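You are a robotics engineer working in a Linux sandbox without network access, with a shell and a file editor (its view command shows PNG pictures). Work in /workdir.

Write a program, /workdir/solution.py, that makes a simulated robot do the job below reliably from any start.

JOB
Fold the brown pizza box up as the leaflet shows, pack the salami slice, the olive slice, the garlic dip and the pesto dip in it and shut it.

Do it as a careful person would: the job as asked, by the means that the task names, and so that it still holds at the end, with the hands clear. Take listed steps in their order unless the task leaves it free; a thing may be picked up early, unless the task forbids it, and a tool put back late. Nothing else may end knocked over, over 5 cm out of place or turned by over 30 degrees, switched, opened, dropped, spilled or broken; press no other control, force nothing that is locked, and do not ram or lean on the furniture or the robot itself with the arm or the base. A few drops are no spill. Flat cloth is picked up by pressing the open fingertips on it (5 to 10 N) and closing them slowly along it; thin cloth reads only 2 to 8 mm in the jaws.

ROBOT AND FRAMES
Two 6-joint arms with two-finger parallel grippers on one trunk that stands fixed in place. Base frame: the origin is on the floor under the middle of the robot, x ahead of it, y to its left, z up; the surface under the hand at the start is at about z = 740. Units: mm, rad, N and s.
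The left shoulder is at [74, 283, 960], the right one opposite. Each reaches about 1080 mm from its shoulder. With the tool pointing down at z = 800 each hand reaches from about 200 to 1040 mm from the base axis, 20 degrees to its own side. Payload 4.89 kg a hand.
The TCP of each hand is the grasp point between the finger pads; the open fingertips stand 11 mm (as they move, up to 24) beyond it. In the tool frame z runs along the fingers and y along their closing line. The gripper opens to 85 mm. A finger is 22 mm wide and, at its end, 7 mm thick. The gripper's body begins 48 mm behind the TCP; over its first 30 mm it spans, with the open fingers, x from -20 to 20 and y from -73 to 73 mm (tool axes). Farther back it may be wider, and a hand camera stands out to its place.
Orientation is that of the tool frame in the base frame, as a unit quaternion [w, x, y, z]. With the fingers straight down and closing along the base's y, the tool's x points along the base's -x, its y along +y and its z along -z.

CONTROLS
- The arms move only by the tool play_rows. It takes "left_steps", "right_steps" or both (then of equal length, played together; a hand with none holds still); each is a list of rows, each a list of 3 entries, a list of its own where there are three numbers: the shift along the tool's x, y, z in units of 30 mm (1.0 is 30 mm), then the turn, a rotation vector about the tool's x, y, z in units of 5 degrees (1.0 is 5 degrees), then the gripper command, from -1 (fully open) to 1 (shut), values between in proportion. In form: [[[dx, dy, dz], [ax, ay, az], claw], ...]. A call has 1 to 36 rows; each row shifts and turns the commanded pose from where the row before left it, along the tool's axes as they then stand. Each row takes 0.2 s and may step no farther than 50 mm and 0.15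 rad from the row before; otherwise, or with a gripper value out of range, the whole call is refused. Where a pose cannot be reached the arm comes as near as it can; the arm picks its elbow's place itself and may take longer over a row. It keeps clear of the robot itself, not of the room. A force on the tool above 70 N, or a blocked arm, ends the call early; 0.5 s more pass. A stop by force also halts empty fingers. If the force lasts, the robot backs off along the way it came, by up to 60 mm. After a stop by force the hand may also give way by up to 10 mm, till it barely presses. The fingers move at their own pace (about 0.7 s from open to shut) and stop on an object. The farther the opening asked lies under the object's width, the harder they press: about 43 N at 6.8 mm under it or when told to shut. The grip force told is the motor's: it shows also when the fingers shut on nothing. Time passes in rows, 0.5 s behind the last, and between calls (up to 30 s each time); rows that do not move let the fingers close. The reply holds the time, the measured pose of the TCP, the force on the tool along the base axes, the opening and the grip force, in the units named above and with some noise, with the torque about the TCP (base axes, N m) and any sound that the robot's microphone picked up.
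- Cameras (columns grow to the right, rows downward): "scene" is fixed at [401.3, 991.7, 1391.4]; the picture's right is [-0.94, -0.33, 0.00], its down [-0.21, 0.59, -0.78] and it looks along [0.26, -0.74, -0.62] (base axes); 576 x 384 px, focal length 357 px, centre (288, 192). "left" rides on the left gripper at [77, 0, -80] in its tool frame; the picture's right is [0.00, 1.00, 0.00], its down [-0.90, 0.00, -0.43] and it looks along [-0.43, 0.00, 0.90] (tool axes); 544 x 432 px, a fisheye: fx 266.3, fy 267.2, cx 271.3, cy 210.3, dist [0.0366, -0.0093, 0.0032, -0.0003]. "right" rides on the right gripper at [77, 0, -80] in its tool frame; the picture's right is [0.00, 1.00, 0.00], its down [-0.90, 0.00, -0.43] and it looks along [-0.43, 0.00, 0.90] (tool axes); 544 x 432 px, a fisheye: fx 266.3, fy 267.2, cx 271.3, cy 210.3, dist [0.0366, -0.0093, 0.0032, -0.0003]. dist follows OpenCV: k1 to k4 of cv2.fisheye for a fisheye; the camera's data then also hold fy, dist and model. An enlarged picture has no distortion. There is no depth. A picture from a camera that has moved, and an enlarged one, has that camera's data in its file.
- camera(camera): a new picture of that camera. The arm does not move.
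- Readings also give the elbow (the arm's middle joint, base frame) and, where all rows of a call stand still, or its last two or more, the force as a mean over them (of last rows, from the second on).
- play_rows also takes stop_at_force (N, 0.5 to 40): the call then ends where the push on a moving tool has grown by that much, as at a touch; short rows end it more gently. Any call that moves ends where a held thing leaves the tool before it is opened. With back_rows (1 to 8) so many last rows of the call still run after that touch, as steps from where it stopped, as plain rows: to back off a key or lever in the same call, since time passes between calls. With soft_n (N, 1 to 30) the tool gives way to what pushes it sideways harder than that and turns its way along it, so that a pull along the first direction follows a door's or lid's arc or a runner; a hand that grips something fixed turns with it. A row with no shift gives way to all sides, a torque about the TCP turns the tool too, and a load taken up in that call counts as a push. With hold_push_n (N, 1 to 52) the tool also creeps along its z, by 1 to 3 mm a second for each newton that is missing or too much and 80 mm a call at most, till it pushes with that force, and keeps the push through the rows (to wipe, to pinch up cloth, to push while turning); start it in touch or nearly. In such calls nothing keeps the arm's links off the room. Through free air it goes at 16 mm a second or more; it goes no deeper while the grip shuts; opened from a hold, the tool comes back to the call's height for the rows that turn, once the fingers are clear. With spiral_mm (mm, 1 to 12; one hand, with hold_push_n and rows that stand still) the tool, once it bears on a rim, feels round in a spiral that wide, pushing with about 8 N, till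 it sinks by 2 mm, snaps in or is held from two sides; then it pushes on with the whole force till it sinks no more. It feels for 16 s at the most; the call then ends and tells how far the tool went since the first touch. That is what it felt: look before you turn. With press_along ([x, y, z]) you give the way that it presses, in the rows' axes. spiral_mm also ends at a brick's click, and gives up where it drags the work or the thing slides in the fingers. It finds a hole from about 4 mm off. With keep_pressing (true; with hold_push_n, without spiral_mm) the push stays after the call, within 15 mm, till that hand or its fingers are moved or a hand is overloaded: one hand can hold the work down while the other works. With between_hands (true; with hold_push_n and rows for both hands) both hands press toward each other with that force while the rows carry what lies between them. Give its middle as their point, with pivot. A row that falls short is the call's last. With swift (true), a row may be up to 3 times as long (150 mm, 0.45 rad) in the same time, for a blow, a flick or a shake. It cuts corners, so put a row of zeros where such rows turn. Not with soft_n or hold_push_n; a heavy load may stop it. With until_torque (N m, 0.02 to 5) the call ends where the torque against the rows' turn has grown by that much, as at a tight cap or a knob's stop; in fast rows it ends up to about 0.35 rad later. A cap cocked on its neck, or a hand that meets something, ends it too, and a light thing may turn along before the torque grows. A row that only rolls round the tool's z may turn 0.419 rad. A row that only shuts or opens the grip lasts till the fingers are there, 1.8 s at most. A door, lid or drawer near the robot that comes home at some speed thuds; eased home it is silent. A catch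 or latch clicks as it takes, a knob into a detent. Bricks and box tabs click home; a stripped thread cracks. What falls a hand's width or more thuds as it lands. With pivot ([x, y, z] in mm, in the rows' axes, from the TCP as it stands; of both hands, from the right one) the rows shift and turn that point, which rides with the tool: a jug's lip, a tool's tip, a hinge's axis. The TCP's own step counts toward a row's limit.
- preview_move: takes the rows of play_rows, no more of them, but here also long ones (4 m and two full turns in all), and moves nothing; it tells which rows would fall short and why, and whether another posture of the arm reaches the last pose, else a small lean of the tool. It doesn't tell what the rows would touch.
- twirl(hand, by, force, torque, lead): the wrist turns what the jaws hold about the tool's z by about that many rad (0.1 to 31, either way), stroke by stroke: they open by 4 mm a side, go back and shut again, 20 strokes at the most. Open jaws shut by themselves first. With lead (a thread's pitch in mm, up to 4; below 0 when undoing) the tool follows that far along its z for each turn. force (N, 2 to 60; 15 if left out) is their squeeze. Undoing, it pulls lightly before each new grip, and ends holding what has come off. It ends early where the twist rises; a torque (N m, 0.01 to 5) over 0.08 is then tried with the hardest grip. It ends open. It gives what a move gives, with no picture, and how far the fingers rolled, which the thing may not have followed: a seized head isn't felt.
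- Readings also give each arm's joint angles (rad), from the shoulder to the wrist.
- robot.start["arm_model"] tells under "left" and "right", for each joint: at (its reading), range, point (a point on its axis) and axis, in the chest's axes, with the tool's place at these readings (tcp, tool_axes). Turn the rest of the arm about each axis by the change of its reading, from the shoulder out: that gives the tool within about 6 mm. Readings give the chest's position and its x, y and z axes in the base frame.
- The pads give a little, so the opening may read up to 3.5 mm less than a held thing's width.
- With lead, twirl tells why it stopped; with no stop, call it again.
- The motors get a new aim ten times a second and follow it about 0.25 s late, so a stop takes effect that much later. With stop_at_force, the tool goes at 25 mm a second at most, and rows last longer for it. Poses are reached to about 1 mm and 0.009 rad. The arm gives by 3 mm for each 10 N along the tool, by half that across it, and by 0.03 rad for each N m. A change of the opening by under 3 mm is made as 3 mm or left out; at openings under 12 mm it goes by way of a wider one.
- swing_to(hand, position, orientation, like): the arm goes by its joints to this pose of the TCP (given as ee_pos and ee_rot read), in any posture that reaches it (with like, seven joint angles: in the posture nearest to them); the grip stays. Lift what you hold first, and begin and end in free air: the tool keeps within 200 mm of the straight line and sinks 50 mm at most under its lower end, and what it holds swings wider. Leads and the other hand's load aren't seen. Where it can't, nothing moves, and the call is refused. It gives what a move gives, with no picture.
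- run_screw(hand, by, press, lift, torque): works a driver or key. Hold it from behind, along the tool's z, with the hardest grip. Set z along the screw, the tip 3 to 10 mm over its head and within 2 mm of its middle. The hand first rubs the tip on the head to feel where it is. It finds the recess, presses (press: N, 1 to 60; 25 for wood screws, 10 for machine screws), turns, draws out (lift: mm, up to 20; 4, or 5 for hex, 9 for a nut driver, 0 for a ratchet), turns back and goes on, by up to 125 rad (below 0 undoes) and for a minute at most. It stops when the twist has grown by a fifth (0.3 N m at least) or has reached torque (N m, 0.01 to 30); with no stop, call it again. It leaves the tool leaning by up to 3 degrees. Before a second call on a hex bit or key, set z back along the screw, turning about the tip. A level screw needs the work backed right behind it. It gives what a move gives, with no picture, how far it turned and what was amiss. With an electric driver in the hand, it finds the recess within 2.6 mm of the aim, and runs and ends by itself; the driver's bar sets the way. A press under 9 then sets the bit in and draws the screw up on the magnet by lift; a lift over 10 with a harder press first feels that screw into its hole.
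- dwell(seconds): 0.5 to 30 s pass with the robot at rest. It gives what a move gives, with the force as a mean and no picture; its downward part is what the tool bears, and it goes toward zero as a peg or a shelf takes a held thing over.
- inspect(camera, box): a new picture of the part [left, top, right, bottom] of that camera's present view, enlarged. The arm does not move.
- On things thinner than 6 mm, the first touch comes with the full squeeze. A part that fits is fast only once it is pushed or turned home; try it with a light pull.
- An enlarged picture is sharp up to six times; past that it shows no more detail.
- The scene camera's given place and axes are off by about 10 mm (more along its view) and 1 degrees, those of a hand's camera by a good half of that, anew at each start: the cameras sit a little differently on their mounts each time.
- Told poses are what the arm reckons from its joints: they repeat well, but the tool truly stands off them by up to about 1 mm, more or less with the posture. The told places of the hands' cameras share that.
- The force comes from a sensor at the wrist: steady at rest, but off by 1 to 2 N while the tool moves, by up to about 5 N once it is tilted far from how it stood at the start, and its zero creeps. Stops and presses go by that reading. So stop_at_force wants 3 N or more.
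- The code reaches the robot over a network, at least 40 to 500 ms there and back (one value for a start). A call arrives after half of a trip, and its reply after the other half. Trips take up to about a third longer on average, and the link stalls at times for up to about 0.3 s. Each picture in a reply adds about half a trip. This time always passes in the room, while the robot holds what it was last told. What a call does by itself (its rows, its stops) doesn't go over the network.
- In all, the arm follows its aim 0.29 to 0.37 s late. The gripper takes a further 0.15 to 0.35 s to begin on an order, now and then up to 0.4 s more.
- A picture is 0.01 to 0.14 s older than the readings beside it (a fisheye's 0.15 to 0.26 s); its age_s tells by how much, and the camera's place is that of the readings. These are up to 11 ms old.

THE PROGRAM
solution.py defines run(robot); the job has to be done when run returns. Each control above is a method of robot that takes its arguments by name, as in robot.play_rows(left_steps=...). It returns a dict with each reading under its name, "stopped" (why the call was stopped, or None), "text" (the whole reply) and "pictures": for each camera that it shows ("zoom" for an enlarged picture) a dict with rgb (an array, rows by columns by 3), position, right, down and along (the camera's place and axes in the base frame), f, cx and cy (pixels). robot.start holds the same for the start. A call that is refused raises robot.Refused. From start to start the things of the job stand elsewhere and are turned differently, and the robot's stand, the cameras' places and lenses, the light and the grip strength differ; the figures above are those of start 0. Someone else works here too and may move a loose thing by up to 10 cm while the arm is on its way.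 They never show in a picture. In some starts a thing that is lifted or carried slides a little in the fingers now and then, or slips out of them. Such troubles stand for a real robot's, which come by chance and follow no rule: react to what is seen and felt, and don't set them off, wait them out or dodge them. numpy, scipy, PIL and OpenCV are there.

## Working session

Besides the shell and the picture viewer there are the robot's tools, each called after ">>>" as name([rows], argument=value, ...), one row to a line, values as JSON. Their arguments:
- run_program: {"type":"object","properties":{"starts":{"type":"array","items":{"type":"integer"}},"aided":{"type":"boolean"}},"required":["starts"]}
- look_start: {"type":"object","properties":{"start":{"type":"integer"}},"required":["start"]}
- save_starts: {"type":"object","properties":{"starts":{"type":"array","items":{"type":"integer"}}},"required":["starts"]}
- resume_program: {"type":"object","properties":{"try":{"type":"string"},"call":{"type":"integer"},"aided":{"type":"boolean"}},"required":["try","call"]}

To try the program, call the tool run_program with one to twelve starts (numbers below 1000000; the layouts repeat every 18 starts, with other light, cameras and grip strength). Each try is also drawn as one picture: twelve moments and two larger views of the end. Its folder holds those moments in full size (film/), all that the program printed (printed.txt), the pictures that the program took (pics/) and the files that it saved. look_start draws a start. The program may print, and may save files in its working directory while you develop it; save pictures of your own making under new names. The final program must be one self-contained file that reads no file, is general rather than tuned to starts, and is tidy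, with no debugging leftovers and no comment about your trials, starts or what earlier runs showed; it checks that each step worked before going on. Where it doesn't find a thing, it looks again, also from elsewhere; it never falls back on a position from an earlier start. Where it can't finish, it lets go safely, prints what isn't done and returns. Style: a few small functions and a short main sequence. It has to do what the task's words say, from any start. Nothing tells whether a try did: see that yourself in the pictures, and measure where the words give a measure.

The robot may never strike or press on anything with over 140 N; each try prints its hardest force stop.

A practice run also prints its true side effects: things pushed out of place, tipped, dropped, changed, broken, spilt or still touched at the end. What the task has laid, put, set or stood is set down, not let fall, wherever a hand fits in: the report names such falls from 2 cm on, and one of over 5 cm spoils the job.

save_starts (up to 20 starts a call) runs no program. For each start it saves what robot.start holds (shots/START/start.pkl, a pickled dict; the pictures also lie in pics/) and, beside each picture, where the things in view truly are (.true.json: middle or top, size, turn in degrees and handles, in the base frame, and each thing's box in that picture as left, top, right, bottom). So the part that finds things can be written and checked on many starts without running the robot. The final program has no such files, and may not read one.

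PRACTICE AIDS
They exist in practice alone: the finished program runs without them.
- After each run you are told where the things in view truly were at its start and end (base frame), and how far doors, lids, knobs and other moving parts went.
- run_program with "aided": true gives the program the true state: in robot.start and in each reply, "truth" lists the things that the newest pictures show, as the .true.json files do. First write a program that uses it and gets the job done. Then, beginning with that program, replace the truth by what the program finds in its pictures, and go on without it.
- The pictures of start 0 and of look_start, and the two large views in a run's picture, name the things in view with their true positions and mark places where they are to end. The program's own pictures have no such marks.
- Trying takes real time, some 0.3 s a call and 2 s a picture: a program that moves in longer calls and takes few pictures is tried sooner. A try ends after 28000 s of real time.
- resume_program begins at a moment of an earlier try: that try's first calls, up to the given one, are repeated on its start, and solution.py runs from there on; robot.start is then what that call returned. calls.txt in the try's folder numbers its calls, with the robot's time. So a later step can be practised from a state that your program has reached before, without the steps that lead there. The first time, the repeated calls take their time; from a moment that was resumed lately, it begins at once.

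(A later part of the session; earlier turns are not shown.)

```bash
cd /workdir && cat src/c_steps.py
```

```text
# ---------------------------------------------------------------- folding the tray

def under_edge(bot, hand, pose_at):
    """Sets an open finger on the table beside a flat edge; returns the fingertip's height there."""
    pose = pose_at(0)
    bot.go(hand, moved(pose, z=80), moved(pose, z=7))
    bot.touch(hand, 9, 3)
    return bot.pose(hand)[0][2] - pose[0][2] - 1.5


def fold_side(bot, side):
    """Pushes on the edge of a side until it rises, and bends it over until the crease has set."""
    axes = rot('y', 4 * side) @ rot('z', -90) @ DOWN

    def at(angle, radius, z=0):
        return tips_at(vec(side * (91.5 + radius * cos(angle)), 15, radius * sin(angle) + z), axes, OPEN, side)

    floor = under_edge(bot, LEFT, lambda z: at(0, 53, z))
    angles = 3, 7, 12, 18, 25, 32, *range(40, 141, 10), 147
    bot.path(LEFT, [at(0, radius, floor) for radius in (49, 46, 43, 42.5)]
             + [at(a, np.interp(a, [30, 60, 90], [42.5, 42, 40])) for a in angles])
    bot.dwell(12)
    bot.path(LEFT, [at(a, 41) for a in (130, 110, 90, 70)] + [at(70, 41, 60)])


def fold_ear(bot, hand, side, end):
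    """Sweeps an ear of a standing side inward with the shut fingers."""
    axes = rot('x', 35 if end == FRONT else 0) @ DOWN   # a side that is still loose must be touched low down

    def at(angle):
        outward, along = vec(side * cos(angle), end * sin(angle), 0), vec(-side * sin(angle), end * cos(angle), 0)
        thickness = np.abs(outward @ axes[:, :2]) @ [11, 7] + 1.5
        return tips_at(vec(side * 92.5, end * 93.3, 10) + 42 * along + thickness * outward, axes, 0)

    bot.go(hand, moved(at(-22), z=65))
    bot.path(hand, [at(a) for a in (-22, *range(-10, 141, 10), 142)])
    bot.dwell(12)
    bot.path(hand, [at(a) for a in range(127, 55, -15)] + [moved(at(60), z=70)])


def outer_tip(y, z, tilt, opening=OPEN, end=FRONT):
    """The pose with the tip of the finger that is nearer that end of the blank at (y, z)."""
    return tips_at(vec(0, y, z), rot('x', -end * tilt) @ DOWN, opening, end)


def astride(z, opening):
    """The pose with one finger on either side of the front wall."""
    return tips_at(vec(0, -93, z), DOWN, opening)


def crease_wall_top(bot):
    """Lifts the front panel by its edge and pushes on, so that it buckles at the top of the wall."""
    def at(angle):
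        radius = 104 - np.interp(angle, [3, 8, 17, 25], [5.5, 4.5, 4, 6])
        tilt = np.interp(angle, [1.5, 5, 12, 20], [4, 12, 30, 45])
        return outer_tip(-96.5 - radius * cos(angle), radius * sin(angle) - .5, tilt)

    floor = under_edge(bot, RIGHT, lambda z: outer_tip(-206, z, 4))
    bot.path(RIGHT, [outer_tip(y, floor, 4) for y in (-201, -198, -195.5, -195)]
             + [at(a) for a in (1.5, 3, 5, 8, 11, 14, 17, 20, 22.5)]
             + [outer_tip(*p) for p in ((-185, 40.5, 45), (-180, 42, 45), (-174, 43, 45), (-166, 43, 38),
                                        (-156, 43, 28), (-144, 43, 18), (-130, 40, 10))], turn=.07)
    bot.path(RIGHT, [outer_tip(-146, 35, 6), outer_tip(-153, 20, 4)]
             + [outer_tip(y, floor, 4) for y in (-153, -147, -143.5, -142.5)], step=10)
    if bot.lag(RIGHT)[2] > 5:                           # the gripper rides on the panel's edge: ease it down
        bot.path(RIGHT, [outer_tip(-143.5, floor, 5 + i, 75 - 10 * i) for i in (0, 1, 2, 2, 2, 2)], step=2)
        bot.path(RIGHT, [outer_tip(y, floor, 4) for y in (-143.5, -142.5)], step=2)


def standing(angle):
    """The pose with the right hand's outer finger behind the front wall as that rises."""
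    radius = np.interp(angle, [40, 90], [46, 38])
    y = -96.5 - radius * cos(angle) - np.interp(angle, [40, 90], [0, 2])
    return outer_tip(y, radius * sin(angle), np.interp(angle, [30, 90], [4, 30]))


def fold_front(bot):
    """Stands the front wall up, rolls the inner wall over the ears and pinches it home."""
    angles = 3, 7, 12, 18, 25, 32, 40, 50, 60, 70, 80, 90
    if bot.folds.get('front wall', 0) < 15:
        crease_wall_top(bot)
    else:
        bot.go(RIGHT, moved(standing(25), z=90))
        angles = angles[4:]
    bot.path(RIGHT, [standing(a) for a in angles] + [outer_tip(-99, 37, 66)])
    rolling = (37, 64, 45), (36, 45, 37), (36, 27, 31), (35, 4, 27), (26, 0, 24)
    bot.path(RIGHT, [outer_tip(-99, *p) for p in rolling], step=2.5, turn=.05)
    pinch_front(bot)


def pinch_front(bot):
    """Pinches the double wall flat, then lowers the fingers, which drags the tabs into their slots."""
    for _ in range(4):
        bot.path(RIGHT, [outer_tip(-99, 13, 0, 23)] * 2, step=2.5)
        if bot.lag(RIGHT)[2] > 15:                      # the inner wall lies on an ear and must not be forced
            return bot.rise(RIGHT, 120)
        bot.path(RIGHT, [outer_tip(-99, 17, 0, 13)], step=1.2)
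        bot.path(RIGHT, [astride(17, 0)] * 14)
        if bot.opening(RIGHT) < 10.8:
            break
    bot.path(RIGHT, [astride(9, 0)] * 6, step=1.5)
    bot.path(RIGHT, [astride(11, 40)] * 4 + [astride(75, 40)])


def seat_front(bot):
    """Presses on the top of the front wall, and pinches it again while it stands too high."""
    pose = tips_at(vec(0, -90, 60), rot('x', 5) @ rot('z', -90) @ DOWN, 0)
    for tries_left in 2, 1, 0:
        bot.go(RIGHT, moved(pose, z=20), pose)
        bot.touch(RIGHT, 15, 4)
        bot.stay(RIGHT, 10, hold_push_n=45)
        height = 60 + bot.reading(RIGHT)[0][2] - bot.to_base(pose)[0][2]
        bot.rise(RIGHT, 120)
        if height < 53.2 or not tries_left:
            return
        bot.go(RIGHT, astride(80, 30), astride(30, 30))
        pinch_front(bot)


def slide_tray(bot, goal):
    """Takes the tray by its front wall and slides it to the goal."""
    for _ in range(3):
        bot.go(RIGHT, astride(100, 36), astride(60, 36))
        if not bot.touch(RIGHT, 32, 5):
            bot.path(RIGHT, [astride(28, opening) for opening in (25, 15, 3, 3, 3)])
            if 8 < bot.opening(RIGHT) < 12:
                bot.path(RIGHT, carried(bot, bot.pose(RIGHT), goal, np.linspace(0, 1, 9)))
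                bot.place = goal
            bot.set_jaws(RIGHT, 36)
        bot.rise(RIGHT, 120)
        look(bot, LEFT)
        if is_at(bot, goal, 10, 3):
            return
    raise Unfinished('the tray cannot be turned on the table')


# ---------------------------------------------------------------- folding the lid

def raise_lid(bot):
    """Gets a finger under the flap where that overhangs the table and lifts lid and back wall as one plate."""
    def at(angle, radius=None):
        radius = radius or np.interp(angle, [14, 30], [263, 251.5])
        tilt = np.interp(angle, [0, 8, 30, 98], [35, 45, 45, -3])
        y, z = 96.5 + radius * cos(angle) + 1.5 * sin(angle), radius * sin(angle) - .5
        return moved(outer_tip(y, z, tilt, end=BACK), x=-45)

    bot.go(LEFT, moved(at(-3, 283), z=120), moved(at(-3, 283), z=40))
    bot.path(LEFT, [at(-3, 283)] + [at(a) for a in (-3, -1, 1, 3, 5, 8, 11, 14, *range(20, 99, 6))], step=30)
    bot.dwell(12)
    bot.path(LEFT, [at(a) for a in (90, 80, 70, 60, 50, 44)]
             + [moved(outer_tip(327, 222, 35, end=BACK), x=-45), outer_tip(330, 330, 20, end=BACK)])


def lid_axes(angle):
    """The directions up the raised lid and out of its inner face."""
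    return vec(0, cos(angle), sin(angle)), vec(0, -sin(angle), cos(angle))


def fold_wing(bot, side):
    """Turns a wing up between the fingers, then pinches it against the lid until the crease has set."""
    def at(lid, angle, reach, opening, slant):
        up, inward = lid_axes(lid)
        out = vec(side, 0, 0) * cos(angle) + inward * sin(angle)
        axes = tool_axes(side * (up * sin(slant) - out * cos(slant)), -up * cos(slant) - out * sin(slant))
        return tips_at(vec(side * 87, 96.5, 1.5) + 195.5 * up + reach * out, axes, opening)

    def fork(angle, opening=0):
        return at(40, angle, 30, opening, 25)

    def pinch(angle, wider=0, out=0):
        half = (180 - angle) / 2
        return at(43, -half, 10 + out - 27 * cos(half), 54 * sin(half) + 3 / cos(half) + wider, 30)

    start = bot.folds.get(f'{SIDE[side]} wing', 0)
    bot.go(LEFT, (vec(0, 380, 290), rot('x', -45) @ rot('z', -90) @ DOWN, 70),
           drawn_back(fork(start, 70), 90), drawn_back(fork(start, 70), 45))
    bot.path(LEFT, [fork(start, opening) for opening in (70, 55, 40, 25, 10, 0, 0, 0)])
    bot.path(LEFT, [fork(a) for a in np.r_[5:121:7.5, 125] if a > start])
    bot.dwell(6)
    bot.path(LEFT, [fork(a) for a in np.r_[118:65:-7.5]] + [fork(68, 30)] * 3 + [drawn_back(fork(68, 30), 55)])
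    bot.path(LEFT, [drawn_back(pinch(67, 16, 40), 55), pinch(67, 16, 40)])
    bot.path(LEFT, [pinch(67, 12, 6), pinch(67)], step=6)
    bot.path(LEFT, [pinch(a) for a in np.r_[75:121:7.5, 127:163:7, [163] * 4]])
    bot.dwell(12)
    bot.path(LEFT, [pinch(a) for a in range(153, 85, -12)] + [pinch(90, 12, 35), drawn_back(pinch(90, 12, 35), 60)])


def fold_flap(bot):
    """Turns the flap up between the fingers until the crease has set."""
    up, inward = lid_axes(40)

    def fork(angle, opening=0):
        out, near = up * cos(angle) + inward * sin(angle), vec(NEAR, 0, 0)
        axes = tool_axes(near * cos(35) - out * sin(35), -out * cos(35) - near * sin(35))
        return tips_at(vec(0, 96.5, 1.5) + 233 * up + 17 * out, axes, opening)

    start = bot.folds.get('flap', 0)
    bot.go(LEFT, drawn_back(fork(start, 70), 110), drawn_back(fork(start, 70), 50))
    bot.path(LEFT, [fork(start, opening) for opening in (70, 55, 40, 25, 10, 0, 0, 0)])
    bot.path(LEFT, [fork(a) for a in np.r_[5:113:7, 113] if a > start])
    bot.dwell(10)
    bot.path(LEFT, [fork(a) for a in np.r_[106:64:-7]] + [fork(65, 30)] * 3 + [drawn_back(fork(65, 30), 70)])


# ---------------------------------------------------------------- packing

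OVER_BOX = view(10, -20, 170, lean=15)


def find_food(bot, food, first):
    """Looks for a thing beside the box and in it, from one place after another, beginning with the given one."""
    middle = vec(bot.edge + 220, bot.place[1] - 250, BOARD_Z)
    poses = [bot.to_box(moved(view(x, y, 230, lean=lean), *middle))
             for x, y, lean in ((-150, -80, 8), (10, -80, 8), (-90, -200, 15), (-120, 40, 15))]
    poses.insert(1, OVER_BOX)
    for pose in poses[first:] + poses[:first]:
        sight = match_food([bot.picture(RIGHT, pose)], food, middle, 330, np.arange(0, 360, 8), 2)
        if sight.score > food.kind.sure:
            return sight
    raise Unfinished(f'the {food.name} is not to be seen')


def look_closely(bot, food, sight, heading, lean):
    """Makes sure of a thing's place, level and turn from two heights over it."""
    pose = bot.to_box(grasp(food.kind, sight.foot, heading, lean, food.kind.width + 10))
    pictures = [bot.picture(RIGHT, moved(pose, z=z)) for z in (110, 35)]
    in_box = np.abs(bot.to_box((sight.foot, DOWN, 0))[0]).max() < 90
    yaws = sight.yaw + np.r_[-12:13:3, 168:193:3]
    return match_tilted(pictures, food, best_of(*(match_food(pictures, food, vec(*sight.foot[:2], z), 28, yaws, 1)
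                                                  for z in ([FLOOR_Z] if in_box else [TABLE_Z, BOARD_Z]))))


def goal_of(bot, food):
    return Sight(1, bot.to_base((vec(*food.place, FLOOR_Z - TABLE_Z), DOWN, 0))[0], bot.place[2])


def lies_well(bot, food, sight):
    """Whether a thing lies at its place, where the wings and the flap come down clear of it."""
    x, y, z = (sight.foot - goal_of(bot, food).foot) @ bot.frame()[1]
    askew = abs(sin(sight.yaw - bot.place[2])) if food.spots else 0
    return sight.score > food.kind.sure and abs(x) + 25 * askew < 5 and abs(y) < 9 and z < 8


def follow_box(bot, *poses):
    """Looks from above whether the box has been moved, and returns the picture."""
    picture = bot.picture(RIGHT, *poses)
    fit = locate(picture, bot.place, bot.folds, {})
    if fit.good:
        bot.place = fit.place
    return picture


def astray(bot):
    """The things that do not lie at their places in the box."""
    picture, foods = follow_box(bot, OVER_BOX), []
    for food in FOODS:
        _, foot, yaw = goal_of(bot, food)
        if not lies_well(bot, food, match_food([picture], food, foot, 20, yaw + np.r_[-9:10:3, 171:190:3], 1)):
            foods.append(food)
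    return foods


def within_reach(pose):
    """Whether the right arm gets to a pose in the base frame with its elbow still a little bent."""
    return np.linalg.norm((pose[0] - 255 * pose[1][:, 2])[:2] - RIGHT_ARM) < 905


def grasp(kind, foot, heading, lean, opening):
    """The pose in which the right hand holds a thing that stands on the point foot."""
    axes = rot('z', heading) @ rot('y', -lean) @ DOWN
    beyond = (kind.grip_z - kind.tip_z) / cos(lean)
    return jaws(tips_at(foot + vec(0, 0, kind.grip_z) + axes[:, 2] * beyond, axes, kind.width), opening)


def bearing_of(foot):
    return np.degrees(np.arctan2(*(foot[:2] - RIGHT_ARM)[::-1]))


def along(line, heading):
    """Of the two directions along a line, the one that is nearer a heading."""
    return heading + (line - heading + 90) % 180 - 90


def plan_grasp(bot, food, sight, swing):
    """A heading and a lean of the hand that serve both to take a thing and to set it down, or None."""
    ahead, goal = bearing_of(sight.foot), goal_of(bot, food)
    for heading in [along(sight.yaw, ahead)] if food.spots else [ahead + swing, ahead]:
        for lean in (15, 20, 24, 28) if food.spots else (15, 20, 24, 28, 32):
            if (within_reach(grasp(food.kind, sight.foot, heading, lean, 0))
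                    and within_reach(grasp(food.kind, goal.foot, goal.yaw, lean, 0))):
                return heading, lean
    return None


def pull_closer(bot, food, sight):
    """Hooks the fingertips behind a thing that lies too far out and draws it toward the robot."""
    ahead = bearing_of(sight.foot)
    heading = (ahead + along(sight.yaw + 90, ahead)) / 2 if food.spots else ahead
    out = vec(cos(heading), sin(heading), 0)
    behind = sight.foot + (food.kind.width - 4) * out
    steep, flat = (tips_at(behind + vec(0, 0, z), rot('z', heading) @ rot('y', -lean) @ DOWN, 30)
                   for lean, z in ((35, 12.5), (45, 16)))
    pose = bot.to_box(steep if within_reach(steep) else flat)
    bot.go(RIGHT, moved(pose, z=70), moved(pose, z=25))
    bot.touch(RIGHT, 25, 4)
    hooked = bot.to_base(bot.pose(RIGHT))
    bot.path(RIGHT, [bot.to_box(moved(hooked, *(-distance * out))) for distance in (90, 82)], step=8)
    bot.rise(RIGHT, 120)


def carry(bot, step, *poses):
    """Moves the right hand with its load; returns False as soon as that shifts in the jaws or leaves them."""
    bot.play({RIGHT: bot.rows(RIGHT, poses, step, .13)})
    return not bot.last['stopped'] and has_load(bot, RIGHT)


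def take(bot, food, sight, heading, lean):
    """Picks a thing up gently and lifts it higher than the walls; returns whether the hand has it well."""
    kind = food.kind
    heading = along(sight.yaw, heading) if food.spots else heading
    pose = bot.to_box(grasp(kind, sight.foot, heading, lean, kind.width + 10))
    bot.go(RIGHT, moved(pose, z=32))
    if bot.touch(RIGHT, 32, 3.5):
        if bot.pose(RIGHT)[0][2] > pose[0][2] + 6:
            return False
        pose = moved(bot.pose(RIGHT), z=3)
    bot.path(RIGHT, [pose])
    bot.set_jaws(RIGHT, kind.squeeze)
    return carry(bot, 15, *(moved(bot.pose(RIGHT), z=z) for z in (15, TABLE_Z + 72 - sight.foot[2])))


def put(bot, food, lean):
    """Sets the held thing down in the box and returns True; one that shifts on the way is taken back instead."""
    start, pose = bot.pose(RIGHT), grasp(food.kind, vec(*food.place, FLOOR_Z - TABLE_Z), 0, lean, food.kind.squeeze)
    if not carry(bot, 25, moved(pose, z=69)):
        bot.go(RIGHT, moved(bot.pose(RIGHT), z=50), moved(start, z=50))     # it may hang lower than the walls
        return False
    follow_box(bot)
    bot.path(RIGHT, [moved(pose, z=69)], step=25)
    set_down(bot, RIGHT, pose[0][2] - 1)
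    bot.set_jaws(RIGHT, food.kind.width + 4)
    bot.rise(RIGHT, 110)
    return True


def pack_one(bot, food, may_pull):
    """Moves a thing until it is seen at its place; if it is out of reach and may not be pulled, returns its x."""
    sight, misses = None, 0
    for _ in range(9):
        sight = sight or find_food(bot, food, misses // 2)
        plan = plan_grasp(bot, food, sight, 25 * misses * (-1) ** misses)
        if plan is None:
            if not may_pull:
                return sight.foot[0]
            pull_closer(bot, food, sight)
            sight = None
            continue
        sight = look_closely(bot, food, sight, *plan)
        if lies_well(bot, food, sight):
            bot.rise(RIGHT, 130)
            return 0
        if sight.score > food.kind.sure and take(bot, food, sight, *plan) and put(bot, food, plan[1]):
            sight = goal_of(bot, food)
        else:
            let_go(bot, RIGHT)
            sight, misses = None, misses + 1
    raise Unfinished(f'the {food.name} cannot be brought to its place')


# ---------------------------------------------------------------- shutting

def pressing(point, normal, tilt=62, opening=50):
    """The pose with the left hand's inner finger on the outer face of card through a point (y, z)."""
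    across, back = vec(cos(tilt), -sin(tilt)), vec(sin(tilt), cos(tilt))
    depth = min((a * across + b * back) @ normal for a, b in ((0, 0), (-6.5, 0), (-13, 6.5)))
    return tips_at(vec(0, *(point + normal * (1.5 - depth))), rot('x', -tilt) @ DOWN, opening, -1)


def behind_lid(angle, distance):
    """Pushes on the lid while it is still in line with the back wall."""
    return pressing(vec(96.5, 1.5) + distance * vec(cos(angle), sin(angle)), vec(sin(angle), -cos(angle)))


def on_lid(slope, distance=36, tilt=62, opening=50):
    """Pushes on the lid while it stands open by slope on the upright back wall."""
    point = vec(96.5, 51.5) + distance * vec(-cos(slope), sin(slope))
    return pressing(point, vec(sin(slope), cos(slope)), tilt, opening)


def on_lid_and_wall(slope):
    """Pushes on the lid with one finger while the other keeps the back wall upright."""
    tilt, opening = min(62, slope + 17), np.interp(slope, [16, 45], [66, 50])
    for distance in np.arange(34, 80, .25):
        pose = on_lid(slope, distance, tilt, opening)
        if (pose[0] + pose[1] @ vec(0, opening / 2, tip_length(opening)))[1] <= 98:
            break
    return pose


def fence(y, z):
    """The pose with the flanks of the right hand's fingertips at (y, z), facing the front wall."""
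    axes = rot('x', 30) @ rot('z', 90) @ DOWN
    return tips_at(vec(0, y, z) + 11 * axes[:, 0], axes, 50)


def tucking(slope, flap, radius=28, wider=0):
    """The pose with the right hand's fingers on lid and flap, bending the flap in to that angle."""
    half, axes = (180 - flap) / 2, rot('x', flap / 2 - slope) @ DOWN
    crease = vec(0, 96.5 - 183 * cos(slope), 51.5 + 183 * sin(slope))
    opening = 2 * (radius * sin(half) + 1.5 * cos(half)) + wider
    return tips_at(crease + axes[:, 2] * (radius * cos(half) - 1.5 * sin(half)), axes, opening)


def swing_lid(bot):
    """The left hand swings the lid over while the right one braces the box."""
    bot.go(RIGHT, fence(-125, 120), fence(-110, 30))
    bot.path(RIGHT, [fence(-94, 30)], step=4)
    start = behind_lid(26, 215)
    bot.go(LEFT, (vec(0, 400, 300), *start[1:]), drawn_back(start, 60))
    bot.path(LEFT, [behind_lid(a, np.interp(a, [50, 88], [215, 88])) for a in np.arange(26, 89, 3.1)]
             + [on_lid(slope) for slope in range(88, 47, -4)])
    bot.path(LEFT, [on_lid_and_wall(slope) for slope in range(45, 23, -3)])


def grip_crease(bot):
    """Sets the right hand's fingers astride the crease of the flap; returns whether they sit well."""
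    for lower in 0, 2, -2:
        bot.path(RIGHT, [drawn_back(tucking(24, 65), 55)])
        bot.path(RIGHT, [drawn_back(tucking(24 - lower, 65), 10), tucking(22, 65)], step=6)
        if bot.opening(RIGHT) < 55 and bot.lag(RIGHT)[2] < 2.5:
            return True
    return False


def tuck_flap(bot):
    """Bends the flap in, so that it passes behind the front wall; returns whether the lid then goes right down."""
    bot.path(RIGHT, [tucking(22, flap) for flap in (70, 75, 80, 85, 90, 95, 100, 105, 108, 108, 108)]
             + [tucking(slope, 108) for slope in (20, 18, 16, 14, 12, 10.5, 10.5, 10.5)]
             + [tucking(9, 100, 25), tucking(7, 92, 20), tucking(5, 88, 14)])
    home = tips_at(vec(0, -55, 54), rot('x', 20) @ DOWN, 0)
    bot.path(RIGHT, [moved(bot.pose(RIGHT), z=25), moved(home, z=31)])
    bot.touch(RIGHT, 31, 20)
    return bot.reading(RIGHT)[0][2] < bot.to_base(home)[0][2] + 4


def shut_lid(bot):
    """Shuts the lid and takes both hands off it; returns whether it went right down."""
    swing_lid(bot)
    bot.path(RIGHT, [fence(-150, 110)])
    is_down = grip_crease(bot) and tuck_flap(bot)
    bot.path(RIGHT, [moved(bot.pose(RIGHT), y=-30, z=100)])
    park(bot, RIGHT)
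    bot.path(LEFT, [moved(bot.pose(LEFT), y=30, z=40), moved(bot.pose(LEFT), y=120, z=240)])
    bot.dwell(10)
    return is_down


# ---------------------------------------------------------------- the job

def fold_tray(bot):
    pin(bot, RIGHT, 30)
    for side, name in SIDE.items():
        make_fold(bot, LEFT, {f'{name} side': 82}, fold_side, side)
    park(bot, LEFT)
    park(bot, RIGHT)
    pin(bot, LEFT, 50)
    for side, name in SIDE.items():
        make_fold(bot, RIGHT, {f'{name} front ear': 85}, fold_ear, RIGHT, side, FRONT)
    for _ in range(3):
        make_fold(bot, RIGHT, TRAY, fold_front)
        if try_fold(bot, RIGHT, TRAY, seat_front):
            return bot.rise(LEFT, 170)
    raise Unfinished('the tabs of the front wall do not hold')


def fold_lid(bot):
    look(bot, LEFT)
    x, y, _ = bot.place                                 # turned so that the flap overhangs the table's edge
    slide_tray(bot, vec(x - 6, max(y - 82, np.interp(x, [605, 755], [170, 135])), np.interp(x, [605, 755], [14, 20])))
    pin(bot, RIGHT, 50)
    for side, name in SIDE.items():
        make_fold(bot, LEFT, {f'{name} back ear': 85}, fold_ear, LEFT, side, BACK)
    make_fold(bot, LEFT, {'lid': 1, 'back wall': 37.5}, raise_lid)
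    if bot.place[0] < 640:                              # too near the robot for the left arm to get round a wing
        bot.rise(RIGHT, 120)
        slide_tray(bot, vec(655, *bot.place[1:]))
        pin(bot, RIGHT, 50)
    for side, name in SIDE.items():
        make_fold(bot, LEFT, {f'{name} wing': 93}, fold_wing, side)
    make_fold(bot, LEFT, {'flap': 66}, fold_flap)
    bot.rise(RIGHT, 170)


def pack(bot):
    bot.go(LEFT, (vec(35, 250, 330), rot('x', -25) @ DOWN, OPEN))
    left_at = {food: pack_one(bot, food, may_pull=False) for food in FOODS}
    for _ in range(2):
        foods = astray(bot)
        if not foods:
            return
        for food in sorted(foods, key=left_at.get):     # the nearer first, or one would be pulled against the other
            pack_one(bot, food, may_pull=True)


def shut(bot):
    park(bot, RIGHT)
    look(bot, LEFT)
    for _ in range(3):
        is_down = shut_lid(bot)
        if look(bot, RIGHT, SHUT) and is_down:
            return
    raise Unfinished('the lid will not stay shut')


def run(robot):
    bot = Bot(robot)
    steps = [(place_blank, 'placing the blank'), (fold_tray, 'folding the tray'), (fold_lid, 'folding the lid'),
             (pack, 'packing the food'), (shut, 'shutting the box')]
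    try:
        while steps:
            steps[0][0](bot)
            steps.pop(0)
    except (Unfinished, robot.Refused) as reason:
        for hand in HANDS:
            with suppress(Unfinished, robot.Refused):
                let_go(bot, hand)
        print(f'Stopped, as {reason}. Not done:', ', '.join(name for _, name in steps))
```

```bash
cd /workdir && cat src/a_base.py && cat dev/build.sh
```

```text
"""Folds the pizza box as its leaflet shows, packs the slices and the dips into it and shuts it.

Lengths are in mm and angles in degrees. Most poses are given in the box's frame: its origin is on
the table under the middle of the base, X points away from the robot, Y toward the lid and Z up.
A pose is (TCP, tool axes, opening of the jaws).
"""
import re
from collections import namedtuple
from contextlib import suppress

import cv2
import numpy as np
from scipy.optimize import least_squares
from scipy.spatial.transform import Rotation

LEFT, RIGHT = HANDS = 'left', 'right'
OTHER = {LEFT: RIGHT, RIGHT: LEFT}
NEAR, FAR = FRONT, BACK = -1, 1
TABLE_Z, FLOOR_Z, BOARD_Z = 740., 743., 750.            # the table, the floor of the box and the serving board
RIGHT_ARM = 60, -420                                    # the middle of the right wrist's round of reach
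OPEN = 85.
DOWN = np.diag([-1., 1., -1.])


class Unfinished(Exception):
    """A step has not worked and cannot be put right."""


class Overloaded(Unfinished):
    """The arms have stopped because a hand met too much force."""


# ---------------------------------------------------------------- geometry

def vec(*values):
    return np.array(values, float)


def sin(angle):
    return np.sin(np.radians(angle))


def cos(angle):
    return np.cos(np.radians(angle))


def rot(axis, angle):
    return Rotation.from_euler(axis, angle, degrees=True).as_matrix()


def tool_axes(x, z):
    return np.column_stack([x, np.cross(z, x), z])


def tip_length(opening):
    """How far the fingertips stand beyond the TCP."""
    return np.sqrt(57 ** 2 - (opening / 2 - 5.2) ** 2) - 32.3


def tips_at(point, axes, opening, finger=0):
    """The pose that puts the middle between the fingertips, or one finger's inner edge, at a point."""
    return point - axes @ vec(0, finger * opening / 2, tip_length(opening)), axes, opening


def moved(pose, x=0, y=0, z=0):
    return pose[0] + vec(x, y, z), pose[1], pose[2]


def drawn_back(pose, distance):
    return pose[0] - pose[1][:, 2] * distance, pose[1], pose[2]


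def jaws(pose, opening):
    return pose[0], pose[1], opening


# ---------------------------------------------------------------- the arms

class Bot:
    """The robot, with the poses that its hands were last sent to and what is known of the box."""

    def __init__(self, robot):
        self.robot, self.last = robot, robot.start
        self.edge = None                                # x of the table's near edge
        self.place = np.zeros(3)                        # x, y and yaw of the box
        self.folds = {}                                 # angles of the panels that are not flat
        self.mount = {hand: np.zeros(6) for hand in HANDS}
        self.aim = {hand: self.reading(hand) for hand in HANDS}
        self.gap = {hand: min(OPEN, self.opening(hand)) for hand in HANDS}

    def opening(self, hand):
        return self.last[hand + '_opening']

    def reading(self, hand):
        w, x, y, z = self.last[hand + '_ee_rot']
        return vec(*self.last[hand + '_ee_pos']), Rotation.from_quat([x, y, z, w]).as_matrix()

    def frame(self):
        return vec(*self.place[:2], TABLE_Z), rot('z', self.place[2])

    def to_base(self, pose):
        origin, axes = self.frame()
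        return origin + axes @ pose[0], axes @ pose[1], pose[2]

    def to_box(self, pose):
        origin, axes = self.frame()
        return axes.T @ (pose[0] - origin), axes.T @ pose[1], pose[2]

    def pose(self, hand):
        return self.to_box((*self.aim[hand], self.gap[hand]))

    def lag(self, hand):
        """How far a hand stands off the place that it was sent to."""
        return self.reading(hand)[0] - self.aim[hand][0]

    def rows(self, hand, poses, step, turn):
        """Cuts a path into rows; each comes with the pose, in the base frame, at which it ends."""
        (p0, r0), w0, rows = self.aim[hand], self.gap[hand], []
        for p1, r1, w1 in map(self.to_base, poses):
            twist = Rotation.from_matrix(r0.T @ r1).as_rotvec()
            n = int(np.ceil(max(1, np.linalg.norm(p1 - p0) / step, np.linalg.norm(twist) / turn)))
            axes = [r0 @ Rotation.from_rotvec(twist * i / n).as_matrix() for i in range(n + 1)]
            for i in range(1, n + 1):
                gap = float(np.clip(w0 + (w1 - w0) * i / n, 0, OPEN))
                row = [(axes[i - 1].T @ (p1 - p0) / n / 30).tolist(),
                       (np.degrees(twist) / n / 5).tolist(), 1 - 2 * gap / OPEN]
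                rows.append((row, (p0 + (p1 - p0) * i / n, axes[i], gap)))
            p0, r0, w0 = p1, r1, w1
        return rows

    def play(self, rows, **options):
        """Plays one call of rows for each hand in rows; returns how many were left out by a stop."""
        self.last = self.robot.play_rows(
            **{hand + '_steps': [row for row, _ in rows[hand]] for hand in rows}, **options)
        text, left_out = self.last['text'], 0
        stop = re.search(r'stopped in row (\d+)', text)
        for hand, steps in rows.items():
            left_out = max(0, len(steps) - int(stop[1]) + 1) if stop else 0
            p, axes, self.gap[hand] = steps[-max(1, left_out)][1]
            self.aim[hand] = self.reading(hand) if 'out of reach' in text else (p, axes)
        if self.last['stopped']:
            self.aim = {hand: self.reading(hand) for hand in HANDS}
            if 'passed its limit' in text or 'blocked' in text:
                raise Overloaded('a hand met too much force')
        return left_out

    def path(self, hand, poses, step=40, turn=.13, **options):
        """Moves a hand through poses. Card that springs off the fingers does not end the move."""
        rows = self.rows(hand, poses, step, turn)
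        for first in range(0, len(rows), 36):
            call = rows[first:first + 36]
            left_out = self.play({hand: call}, **options)
            if 'held thing left' in self.last['text']:
                rest = rows[first + len(call) - max(1, left_out):]
                return self.path(hand, [self.to_box(pose) for _, pose in rest], 48, .148, **options)
            if self.last['stopped']:
                return

    def go(self, hand, *poses, slack=12):
        """Moves a hand through free air and goes on from where it has truly arrived."""
        self.path(hand, poses)
        (p, axes), (aim_p, aim_axes, _) = self.reading(hand), self.to_base(poses[-1])
        if np.linalg.norm(p - aim_p) > slack:
            raise Unfinished(f'the {hand} hand does not reach far enough')
        askew = Rotation.from_matrix(aim_axes.T @ axes).magnitude() > .01
        self.aim[hand] = p, axes if askew else aim_axes

    def touch(self, hand, depth, force):
        """Lowers a hand until it touches; returns whether it did."""
        self.path(hand, [moved(self.pose(hand), z=-depth)], stop_at_force=force)
        return bool(self.last['stopped'])

    def stay(self, hand, rows, **options):
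        self.path(hand, [self.pose(hand)] * rows, **options)

    def dwell(self, seconds):
        self.last = self.robot.dwell(seconds=seconds)

    def set_jaws(self, hand, opening):
        """Opens or closes a hand's jaws and waits until they have come to rest."""
        self.path(hand, [jaws(self.pose(hand), opening)])
        for _ in range(8):
            before = self.opening(hand)
            self.dwell(.5)
            if abs(self.opening(hand) - before) < .5:
                return

    def rise(self, hand, height):
        """Takes a hand straight up, off whatever it presses on."""
        self.path(hand, [moved(self.pose(hand), z=40)])
        self.aim[hand] = self.reading(hand)[0], self.aim[hand][1]
        pose = self.pose(hand)
        self.go(hand, moved(pose, z=max(0, height - pose[0][2])))

    def picture(self, hand, *poses):
        """Takes a hand through poses, lets it come to rest and returns what its camera sees."""
        self.go(hand, *poses, *[poses[-1] if poses else self.pose(hand)] * 2, slack=np.inf)
        return {**self.robot.camera(camera=hand)['pictures'][hand], 'mount': self.mount[hand]}
cd /workdir; python - "$@" <<'P'
import sys
parts=['a_base','b_model','b_see','c_look','c_steps']+sys.argv[1:]
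open('solution.py','w').write('\n'.join(open(f'src/{p}.py').read().rstrip('\n')+'\n' for p in parts))
P
python -m pyflakes solution.py 2>/dev/null | head; python -c "import ast;ast.parse(open('/workdir/solution.py').read())"; wc -l solution.py
```

```bash
cd /workdir && cat src/z_log.py && ls runs/098_start179 && tail -15 runs/098_start179/calls.txt | cut -c1-250 && grep -l leant runs/*/log.txt | head; cat dev/ik.py
```

```text
import pickle, sys, time
SH={'left side':'LS','right side':'RS','left front ear':'LFE','right front ear':'RFE','left back ear':'LBE','right back ear':'RBE','front wall':'FW','wall top':'WT','inner wall':'IW','back wall':'BW','lid':'LID','left lid wing':'LW','right lid wing':'RW','lid flap':'FL'}
NCALL=[0]; SEEN={}; SHOTS=[]; LAST={}
def log(*a):
    with open('log.txt','a') as f: print(NCALL[0],*a,file=f)
def fmt(v): return '('+' '.join(f'{x:.1f}' for x in v)+')'
def caller(skip):
    f=sys._getframe(2)
    while f.f_code.co_name in skip: f=f.f_back
    return f.f_code.co_name
def force(bot,hand): return bot.frame()[1].T @ vec(*bot.last[hand + '_contact_force'])
_play=Bot.play
def play(self,rows,**o):
    NCALL[0]+=1
    try: return _play(self,rows,**o)
    finally:
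        h=list(rows)[0]; L=self.last
        e=' '.join(l for l in L['text'].split('\n') if not l.startswith(('time','left_','right_','chest','left joints','right joints')))
        if 'by as much as was asked' in e: e='TOUCH'
        m=self.to_box((*self.reading(h),0))[0]
        log(caller(('path','go','touch','stay','rise','under_edge','picture','picture_','set_down','carry')),h[0],fmt(m),'d',fmt(m-self.pose(h)[0]),'F',fmt(force(self,h)),'op',self.opening(h),L[h+'_grasp_force'],'|',fmt(force(self,LEFT if h==RIGHT else RIGHT)),e[:200])
Bot.play=play
_dwell=Bot.dwell
def dwell(self,s):
    NCALL[0]+=1; _dwell(self,s); log('dwell',fmt(force(self,LEFT)),fmt(force(self,RIGHT)))
Bot.dwell=dwell
def true_place(T):
    M={'':(0,0),'front wall':(0,-96.5),'back wall':(0,96.5),'left side':(-91.5,-0.25),'right side':(91.5,-0.25)}
    if abs(T.get('back wall',{'now':9})['now'])<3: M['lid']=(0,146.5); M['lid flap']=(0,329.5)
    A=np.array([M[k] for k in M if k in T],float); P=np.array([T[k].get('pivot',T[k].get('centre'))[:2] for k in M if k in T],float)
    if len(A)<3: return vec(np.nan,np.nan,np.nan)
    a=(A-A.mean(0))@[1,1j]; p=(P-P.mean(0))@[1,1j]; yaw=np.degrees(np.angle((p*a.conj()).sum()))
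    return vec(*(P.mean(0)-rot('z',yaw)[:2,:2]@A.mean(0)),yaw)
def picture_(self,hand,*poses):
    self.go(hand, *poses, *[poses[-1] if poses else self.pose(hand)] * 2, slack=np.inf)
    NCALL[0]+=1; r=self.robot.camera(camera=hand)
    T={t['name'].replace('brown pizza box','').strip():t for t in r.get('truth',[])}
    SEEN.update(T); LAST.clear(); LAST.update(T); tag=caller(('<listcomp>','search'))
    SHOTS.append(dict(n=NCALL[0],cam=hand,tag=tag,truth=T,place=self.place.copy(),folds=dict(self.folds),mount=self.mount[hand].copy(),edge=self.edge,tcp={h:self.reading(h) for h in HANDS},op={h:self.opening(h) for h in HANDS}))
    pickle.dump(SHOTS,open('shots.pkl','wb'))
    if tag in('look','calibrate'): log('T',fmt(true_place(T)),' '.join(sorted(f"{SH[n]}={t['now']:.0f}" for n,t in T.items() if n in SH and abs(t['now'])>1.5)))
    return {**r['pictures'][hand],'mount':self.mount[hand]}
Bot.picture=picture_
_locate=locate; _fit=fit_box; SC=[]
def fit_box(*a,**k):
    r=_fit(*a,**k); SC.append(r.score)
    if k.get('calibrate'): log('CAL',r.score,r.good,'err',fmt(r.place-true_place(LAST)),np.round(r.mount,2))
    return r
def locate(picture,place,folds,wanted):
    SC.clear(); r=_locate(picture,place,folds,wanted); SHOTS[-1]['wanted']=wanted
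    log('FIT',list(wanted)[-1] if wanted else '-',r.good,r.score,'err',fmt(r.place-true_place(LAST)),'dev',fmt([r.folds[k]-a for k,a in wanted.items()][-3:]),[int(s) for s in SC])
    return r
_free=free_table
def free_table(*a):
    r=_free(*a); log('EDGE',fmt(r)); return r
_match=match_food
_tilted=match_tilted
def match_tilted(p,food,s):
    r=_tilted(p,food,s); t=LAST.get(food.name)
    if r is not s: log('TILTED',food.name,'%.2f -> %.2f'%(s.score,r.score),fmt(r.foot),*((t['centre'],t['tilt']) if t else ()))
    return r
def match_food(picture,food,foot,radius,yaws,step,*tilt):
    r=_match(picture,food,foot,radius,yaws,step,*tilt); t=LAST.get(food.name)
    if tilt: return r
    log('FOOD',caller(('<genexpr>','search')),food.name,'%.2f'%r.score,fmt(r.foot),*(('err',fmt(r.foot-[*t['centre'][:2],t['foot_top_z'][0]]),'yaw %.0f'%((r.yaw-t['yaw']+180)%360-180 if food.spots else 0),'tilt',t['tilt']) if t else ()))
    return r
calls.txt
film
film.png
log.txt
pics
printed.txt
shots.pkl
solution.py
435 1114.2 s play_rows
436 1115.0 s play_rows
437 1115.9 s play_rows
438 1118.3 s play_rows
439 1120.5 s play_rows
440 1131.2 s dwell
441 1132.9 s play_rows
442 1135.0 s play_rows
443 1136.1 s dwell
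444 1137.0 s play_rows
445 1137.9 s play_rows
446 1138.8 s play_rows
447 1139.7 s play_rows
448 1140.8 s dwell
449 1141.7 s play_rows
runs/098_start179/log.txt
import numpy as np, pickle
from scipy.spatial.transform import Rotation as Rot
M=pickle.load(open('/workdir/shots/0/start.pkl','rb'))['arm_model']
IDX=[0,1,3,4,5,6]
def fk(h,q):
    m=M[h]; R=np.eye(3); t=np.zeros(3); ax=[];pt=[]
    for i,j in enumerate(IDX):
        a=np.array(m['axis'][j]); a/=np.linalg.norm(a); p=np.array(m['point'][j])+[0,0,960]
        ax.append(R@a); pt.append(R@p+t)
        Rj=Rot.from_rotvec(a*(q[i]-m['at'][j])).as_matrix()
        t=R@(p-Rj@p)+t; R=R@Rj
    return R@(np.array(m['tcp'])+[0,0,960])+t, R@np.array(m['tool_axes']).T, np.array(ax), np.array(pt)
def ik(h,p,R,q=None):
    m=M[h]; q=np.array([m['at'][j] for j in IDX]) if q is None else q.copy()
    lo,hi=np.array([m['range'][j] for j in IDX]).T
    for it in range(200):
        pp,RR,ax,pt=fk(h,q)
        e=np.r_[p-pp,300*Rot.from_matrix(R@RR.T).as_rotvec()]
        if np.linalg.norm(e)<0.05: break
        J=np.vstack([np.cross(ax,pp-pt).T,300*ax.T])
        dq=np.linalg.solve(J.T@J+100*np.eye(6),J.T@e); dq*=min(1,0.2/np.abs(dq).max())
        q=np.clip(q+dq,lo,hi)
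    return q,np.linalg.norm(e)
```

```bash
cd /workdir && ls runs/098_start179/film runs/100_start179/pics | tail -40; sed -n 1,227p src/b_model.py
```

```text
runs/098_start179/film:
00_0s.png
01_41s.png
02_86s.png
03_109s.png
04_181s.png
05_259s.png
06_377s.png
07_526s.png
08_738s.png
09_861s.png
10_1006s.png
11_1142s.png

runs/100_start179/pics:
497_scene.json
497_scene.png
499_left.json
499_left.png

# ---------------------------------------------------------------- the box

SIDE = {NEAR: 'near', FAR: 'far'}
END = {FRONT: 'front', BACK: 'back'}
Panel = namedtuple('Panel', 'parent hinge out outline')


def panel(parent, hinge, out, corners):
    """A panel of the flat blank: a point of its crease, the way out from that, and its outline on both faces."""
    ring = vec(*corners, corners[0])
    outline = np.vstack([np.linspace(a, b, int(np.linalg.norm(b - a) / 4) + 1, endpoint=False)
                         for a, b in zip(ring, ring[1:])])
    return Panel(parent, vec(*hinge, 1.5), vec(*out, 0), np.stack([np.insert(outline, 2, z, 1) for z in (0, 3)]))


def mirrored(*corners):
    return [*corners, *((-x, y) for x, y in corners[::-1])]


def box_panels():
    panels = {
        'base': panel(None, (0, 0), (0, 1), mirrored((91.5, -96.5), (91.5, 96.5))),
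        'front wall': panel('base', (0, -96.5), (0, -1), mirrored((91, -96.5), (91, -146.5))),
        'wall top': panel('front wall', (0, -146.5), (0, -1), mirrored((88.5, -146.5), (88.5, -153.5))),
        'inner wall': panel('wall top', (0, -153.5), (0, -1), mirrored((88.5, -153.5), (86, -201.5))),
        'back wall': panel('base', (0, 96.5), (0, 1), mirrored((91, 96.5), (91, 146.5))),
        'lid': panel('back wall', (0, 146.5), (0, 1), mirrored((88, 146.5), (88, 329.5))),
        'flap': panel('lid', (0, 329.5), (0, 1), mirrored((82, 329.5), (71, 370)))}
    for side, name in SIDE.items():
        def add(part, parent, hinge, out, *corners):
            panels[f'{name} {part}'] = panel(parent, hinge, out, [(side * x, y) for x, y in corners])

        add('tab', 'inner wall', (0, -201.5), (0, -1), (33.5, -201.5), (66.5, -201.5), (66.5, -204.5), (33.5, -204.5))
        add('side', 'base', (side * 91.5, 0), (side, 0), (91.5, -93.2), (141.2, -93.2), (141.2, 93.2), (91.5, 93.2))
        for end, tip in (FRONT, 154), (BACK, 151):
            corners = (94.3, 93.2), (139.3, 93.2), (139.3, tip - 19.5), (129, tip), (94.3, tip)
            add(f'{END[end]} ear', f'{name} side', (0, end * 93.2), (0, end), *((x, end * y) for x, y in corners))
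        add('wing', 'lid', (side * 87, 0), (side, 0),
            (87, 152.5), (98, 157), (108.5, 165.5), (119.5, 181), (128.8, 198), (128.8, 305.8), (87, 322.3))
    return panels


PANELS = box_panels()
TRAY = {'near side': 90, 'far side': 90, 'near front ear': 90, 'far front ear': 90,
        'front wall': 89.5, 'wall top': 88, 'inner wall': 91.5}             # locked once the tabs are in
SHUT = {'back wall': 87.5, 'lid': 92.3, 'flap': 87}


def panel_frames(place, folds):
    """For each panel the turn and the shift that take a point of the flat blank into the base frame."""
    frames = {None: (rot('z', place[2]), vec(*place[:2], TABLE_Z))}
    for name, part in PANELS.items():
        turn = Rotation.from_rotvec(np.cross(part.out, [0, 0, folds.get(name, 0)]), degrees=True).as_matrix()
        axes, origin = frames[part.parent]
        frames[name] = axes @ turn, origin + axes @ (part.hinge - turn @ part.hinge)
    return frames


def placed(frame, points):
    return points @ frame[0].T + frame[1]


# ---------------------------------------------------------------- seeing the box

Fit = namedtuple('Fit', 'score good place folds mount')


def best_of(*matches):
    return max(matches, key=lambda match: match.score)


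def project(picture, points):
    """The pixels of points in a hand's picture, whose mount is the camera's shift and turn from its told place."""
    told = np.column_stack([picture[axis] for axis in ('right', 'down', 'along')])
    turn = Rotation.from_rotvec(picture['mount'][3:], degrees=True).as_matrix()
    x, y, z = np.moveaxis(((points - picture['position']) @ told - picture['mount'][:3]) @ turn, -1, 0)
    radius = np.hypot(x, y) + 1e-9
    angle = np.arctan2(radius, z)
    scale = angle * np.polyval([*picture['dist'][::-1], 1], np.minimum(angle, 1.6) ** 2) / radius
    return np.stack([picture['cx'] + picture['f'] * x * scale, picture['cy'] + picture['fy'] * y * scale], -1)


def sample(image, pixels):
    pixels = pixels.astype(np.float32)
    return cv2.remap(np.float32(image), pixels[..., 0], pixels[..., 1], cv2.INTER_LINEAR)


def plan_view(picture, middle, half, step, image=None, axes=np.eye(3)):
    """A picture drawn onto the square around a point, rows along x; also each pixel's place."""
    ticks = np.arange(-half, half + .01, step)
    points = middle + np.stack(np.meshgrid(ticks, ticks, [0], indexing='ij'), -1)[:, :, 0] @ axes.T
    return sample(picture['rgb'] if image is None else image, project(picture, points)), points


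def box_mask(picture, place, folds, zoom=1):
    """The part of a picture that the box should cover."""
    mask, frames = np.zeros(np.multiply(picture['rgb'].shape[:2], zoom), np.uint8), panel_frames(place, folds)
    for name, part in PANELS.items():
        rings = np.int32(((project(picture, placed(frames[name], part.outline)) + .5) * zoom - .5) * 16)
        for polygon in (*rings, *np.stack([*rings, *np.roll(rings, 1, 1)[::-1]], 1)):
            cv2.fillPoly(mask, [polygon], 1, shift=4)
    return mask


def silhouette(picture, place, folds):
    """The points on the box's outline in a picture: their panels, flat places, pixels and outward normals."""
    frames, found = panel_frames(place, folds), []
    for name, part in PANELS.items():
        pixels = project(picture, placed(frames[name], part.outline))
        along = np.roll(pixels, 1, 1) - np.roll(pixels, -1, 1)
        normals = along[..., ::-1] * [1, -1] / (np.linalg.norm(along, axis=-1, keepdims=True) + 1e-9)
        found += [(np.full(pixels.shape[:2], name), part.outline, pixels, sign * normals) for sign in (1, -1)]
    names, points, pixels, normals = (np.concatenate(column, 1) for column in zip(*found))
    mask = box_mask(picture, place, folds, 3)
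    covered = [sample(mask, (pixels + normals * out) * 3 + 1) > .5 for out in (-2, .8, 3, 6)]
    keep = covered[0] & ~np.any(covered[1:], 0)
    return names[keep], points[keep], pixels[keep], normals[keep]


def card_edges(picture, pixels, normals, reach):
    """How far along each normal the warm colour of the card ends, and whether it does so clearly."""
    steps = np.arange(-reach - 3, reach + 3.1, .5)
    rgb = 8 + sample(cv2.GaussianBlur(np.float32(picture['rgb']), (0, 0), .7),
                     pixels[:, None] + normals[:, None] * steps[:, None])
    warmth, tint, light = rgb[..., 0] - rgb[..., 2], rgb[..., 0] / rgb[..., 2], rgb.sum(-1)
    fall = warmth[:, 3:-7] - warmth[:, 7:-3]
    card = (tint > 1.15) | (rgb[..., 0] > 255)          # glare bleaches it
    card_ends = card[:, :-10] & (fall > 4 + .007 * light[:, :-10])
    if reach > 3:                                       # a wide search must not take shade or a gripper for the edge
        card_ends &= (tint[:, :-10] > 1.05 * tint[:, 10:]) & (light[:, 10:] > .2 * light[:, :-10])
    peaks = (card_ends[:, 1:-1] & (fall[:, 1:-1] >= np.maximum(fall[:, :-2], fall[:, 2:]))) * fall[:, 1:-1]
    peak = peaks.argmax(1)
    a, b, c = (fall[np.arange(len(fall)), peak + k] for k in range(3))
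    return steps[peak + 6] + .25 * (a - c) / np.minimum(a - 2 * b + c, -1e-6), peaks.any(1)


def outline_pairs(picture, place, folds, reach):
    """Pairs points of the box's outline with edges in the picture; also tells how many it tried."""
    names, points, pixels, normals = silhouette(picture, place, folds)
    if len(names) == 0:
        return (names, points, pixels, normals), 0
    offset, clear = card_edges(picture, pixels, normals, reach)
    return (names[clear], points[clear], (pixels + normals * offset[:, None])[clear], normals[clear]), len(names)


def fit_box(pictures, place, folds, calibrate=False):
    """Fits the box's place, its folds that are not locked and maybe the camera's mount to its outline."""
    loose = [name for name in folds if folds[name] != TRAY.get(name) and 'ear' not in name.split()]
    first = np.r_[place, [folds[name] for name in loose], pictures[0]['mount'] if calibrate else []]
    spread = np.r_[20, 20, 8, [4] * len(loose), [5, 5, 5, .5, .5, .5] if calibrate else []]

    def unpack(values):
        mounted = [{**picture, 'mount': values[-6:]} for picture in pictures] if calibrate else pictures
        return mounted, values[:3], {**folds, **dict(zip(loose, values[3:]))}

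    def misses(values, pairs, scale):
        mounted, *state = unpack(values)
        frames, result = panel_frames(*state), [(values - first) / spread]
        for picture, (names, points, edges, normals) in zip(mounted, pairs):
            world = np.zeros_like(points)
            for name in np.unique(names):
                world[names == name] = placed(frames[name], points[names == name])
            miss = ((project(picture, world) - edges) * normals).sum(1)
            result.append(miss / (1 + (miss / scale) ** 2) ** .45)
        return np.concatenate(result)

    values = first
    for reach in 14, 7, 4, 2, 2:
        mounted, *state = unpack(values)
        pairs, tried = zip(*(outline_pairs(picture, *state, reach) for picture in mounted))
        values = least_squares(misses, values, args=(pairs, reach / 4), x_scale=spread, max_nfev=8).x
    mounted, *state = unpack(values)
    hits = (np.abs(misses(values, pairs, np.inf)[len(values):]) < 1.5).sum()
    return Fit(2 * hits - sum(tried), hits > max(120, .5 * sum(tried)), *state, mounted[0]['mount'])


def seek_box(picture, place, folds):
    """The place at which the box, as it would look at a given place, best covers what has the colour of card."""
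    middle = vec(*place[:2], TABLE_Z)
    rgb, points = plan_view(picture, middle, 850, 5)
    card = np.float32(np.clip(rgb @ vec(2, -1, -1) / (rgb.sum(-1) + 20) - .12, -.13, .13) * (rgb.max(-1) > 35))
    shape, best = plan_view(picture, middle, 450, 5, box_mask(picture, place, folds))[0], (-np.inf,)
    for turn in range(-48, 49, 3):
        inside = cv2.warpAffine(shape, cv2.getRotationMatrix2D((90, 90), turn, 1), shape.shape)
        rim = cv2.dilate(inside, np.ones((11, 11))) - inside
        scores = cv2.matchTemplate(card, inside / (inside.sum() + 1) - rim / (rim.sum() + 1), cv2.TM_CCORR)
        i, j = np.unravel_index(scores.argmax(), scores.shape)
        best = max(best, (scores[i, j], *points[i + 90, j + 90, :2], place[2] + turn))
    return vec(*best[1:])


def ear_angle(picture, fit, name):
    """An ear has card behind it and so no outline; the flutes that show in its upper edge tell its angle."""
    grey = np.log(cv2.GaussianBlur(np.float32(picture['rgb']).mean(-1), (0, 0), .7) + 8)
    rough, outline = cv2.GaussianBlur(np.abs(cv2.Laplacian(grey, -1)), (0, 0), 1.5), PANELS[name].outline
    edge = outline[:, np.all(np.abs(outline[0, :, :2]) > [130, 105], 1)]
    frames = {angle: panel_frames(fit.place, {**fit.folds, name: angle})[name] for angle in range(0, 121, 4)}
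    return max(frames, key=lambda angle: np.median(sample(rough, project(picture, placed(frames[angle], edge)))))


def locate(picture, place, folds, wanted):
    """The best fit among the box with the wanted folds, with lesser ones, and shoved to another place."""
    def folded(share):
        return {**folds, **{name: angle - (1 - share) * (angle - folds.get(name, 0)) for name, angle in wanted.items()}}

    others = [fit_box([picture], place, folded(share)) for share in (.6, .3, 0) if wanted]
    rival = best_of(*others, fit_box([picture], seek_box(picture, place, folded(1)), folded(1)))
    fit = best_of(*(fit_box([picture], start, folded(1)) for start in (place, rival.place)))
    fit = rival if rival.score > fit.score + 20 else fit
    ears = {name: ear_angle(picture, fit, name) for name in wanted if name.endswith(' ear') and wanted != TRAY}
    return fit._replace(folds={**fit.folds, **ears})


def free_table(picture, place):
    """The x of the green table's near edge, and the y up to which things stand beyond the flat blank's front."""
    rgb, points = plan_view(picture, vec(*place[:2], TABLE_Z), 460, 2)
    blank = np.uint8(plan_view(picture, vec(*place[:2], TABLE_Z), 460, 2, box_mask(picture, place, {}))[0] > .5)
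    near, around = (cv2.dilate(blank, np.ones((size, size))) > 0 for size in (9, 31))
    red, green, _ = np.moveaxis(cv2.GaussianBlur(rgb, (0, 0), 1.2) + 8, -1, 0)
    tint, clear = red / green, ~near & (green < 250)    # glare has no colour to go by
    bare = clear & (green > 30) & (red < 250) & (tint < 1.1 * np.percentile(tint[around & ~near], 25))
    x, y = points[:, 0, 0], points[0, :, 1]
    edge = x[np.argmax(cv2.medianBlur(np.uint8(bare), 5).sum(1) > 40)]
    taken = np.uint8(clear & ~bare)[(x > edge + 12) & (x < edge + 230)]
    taken = cv2.morphologyEx(taken, cv2.MORPH_OPEN, np.ones((5, 5)))
    return edge, y[taken.any(0) & (y < place[1] - 170)].max(initial=y[0])
```

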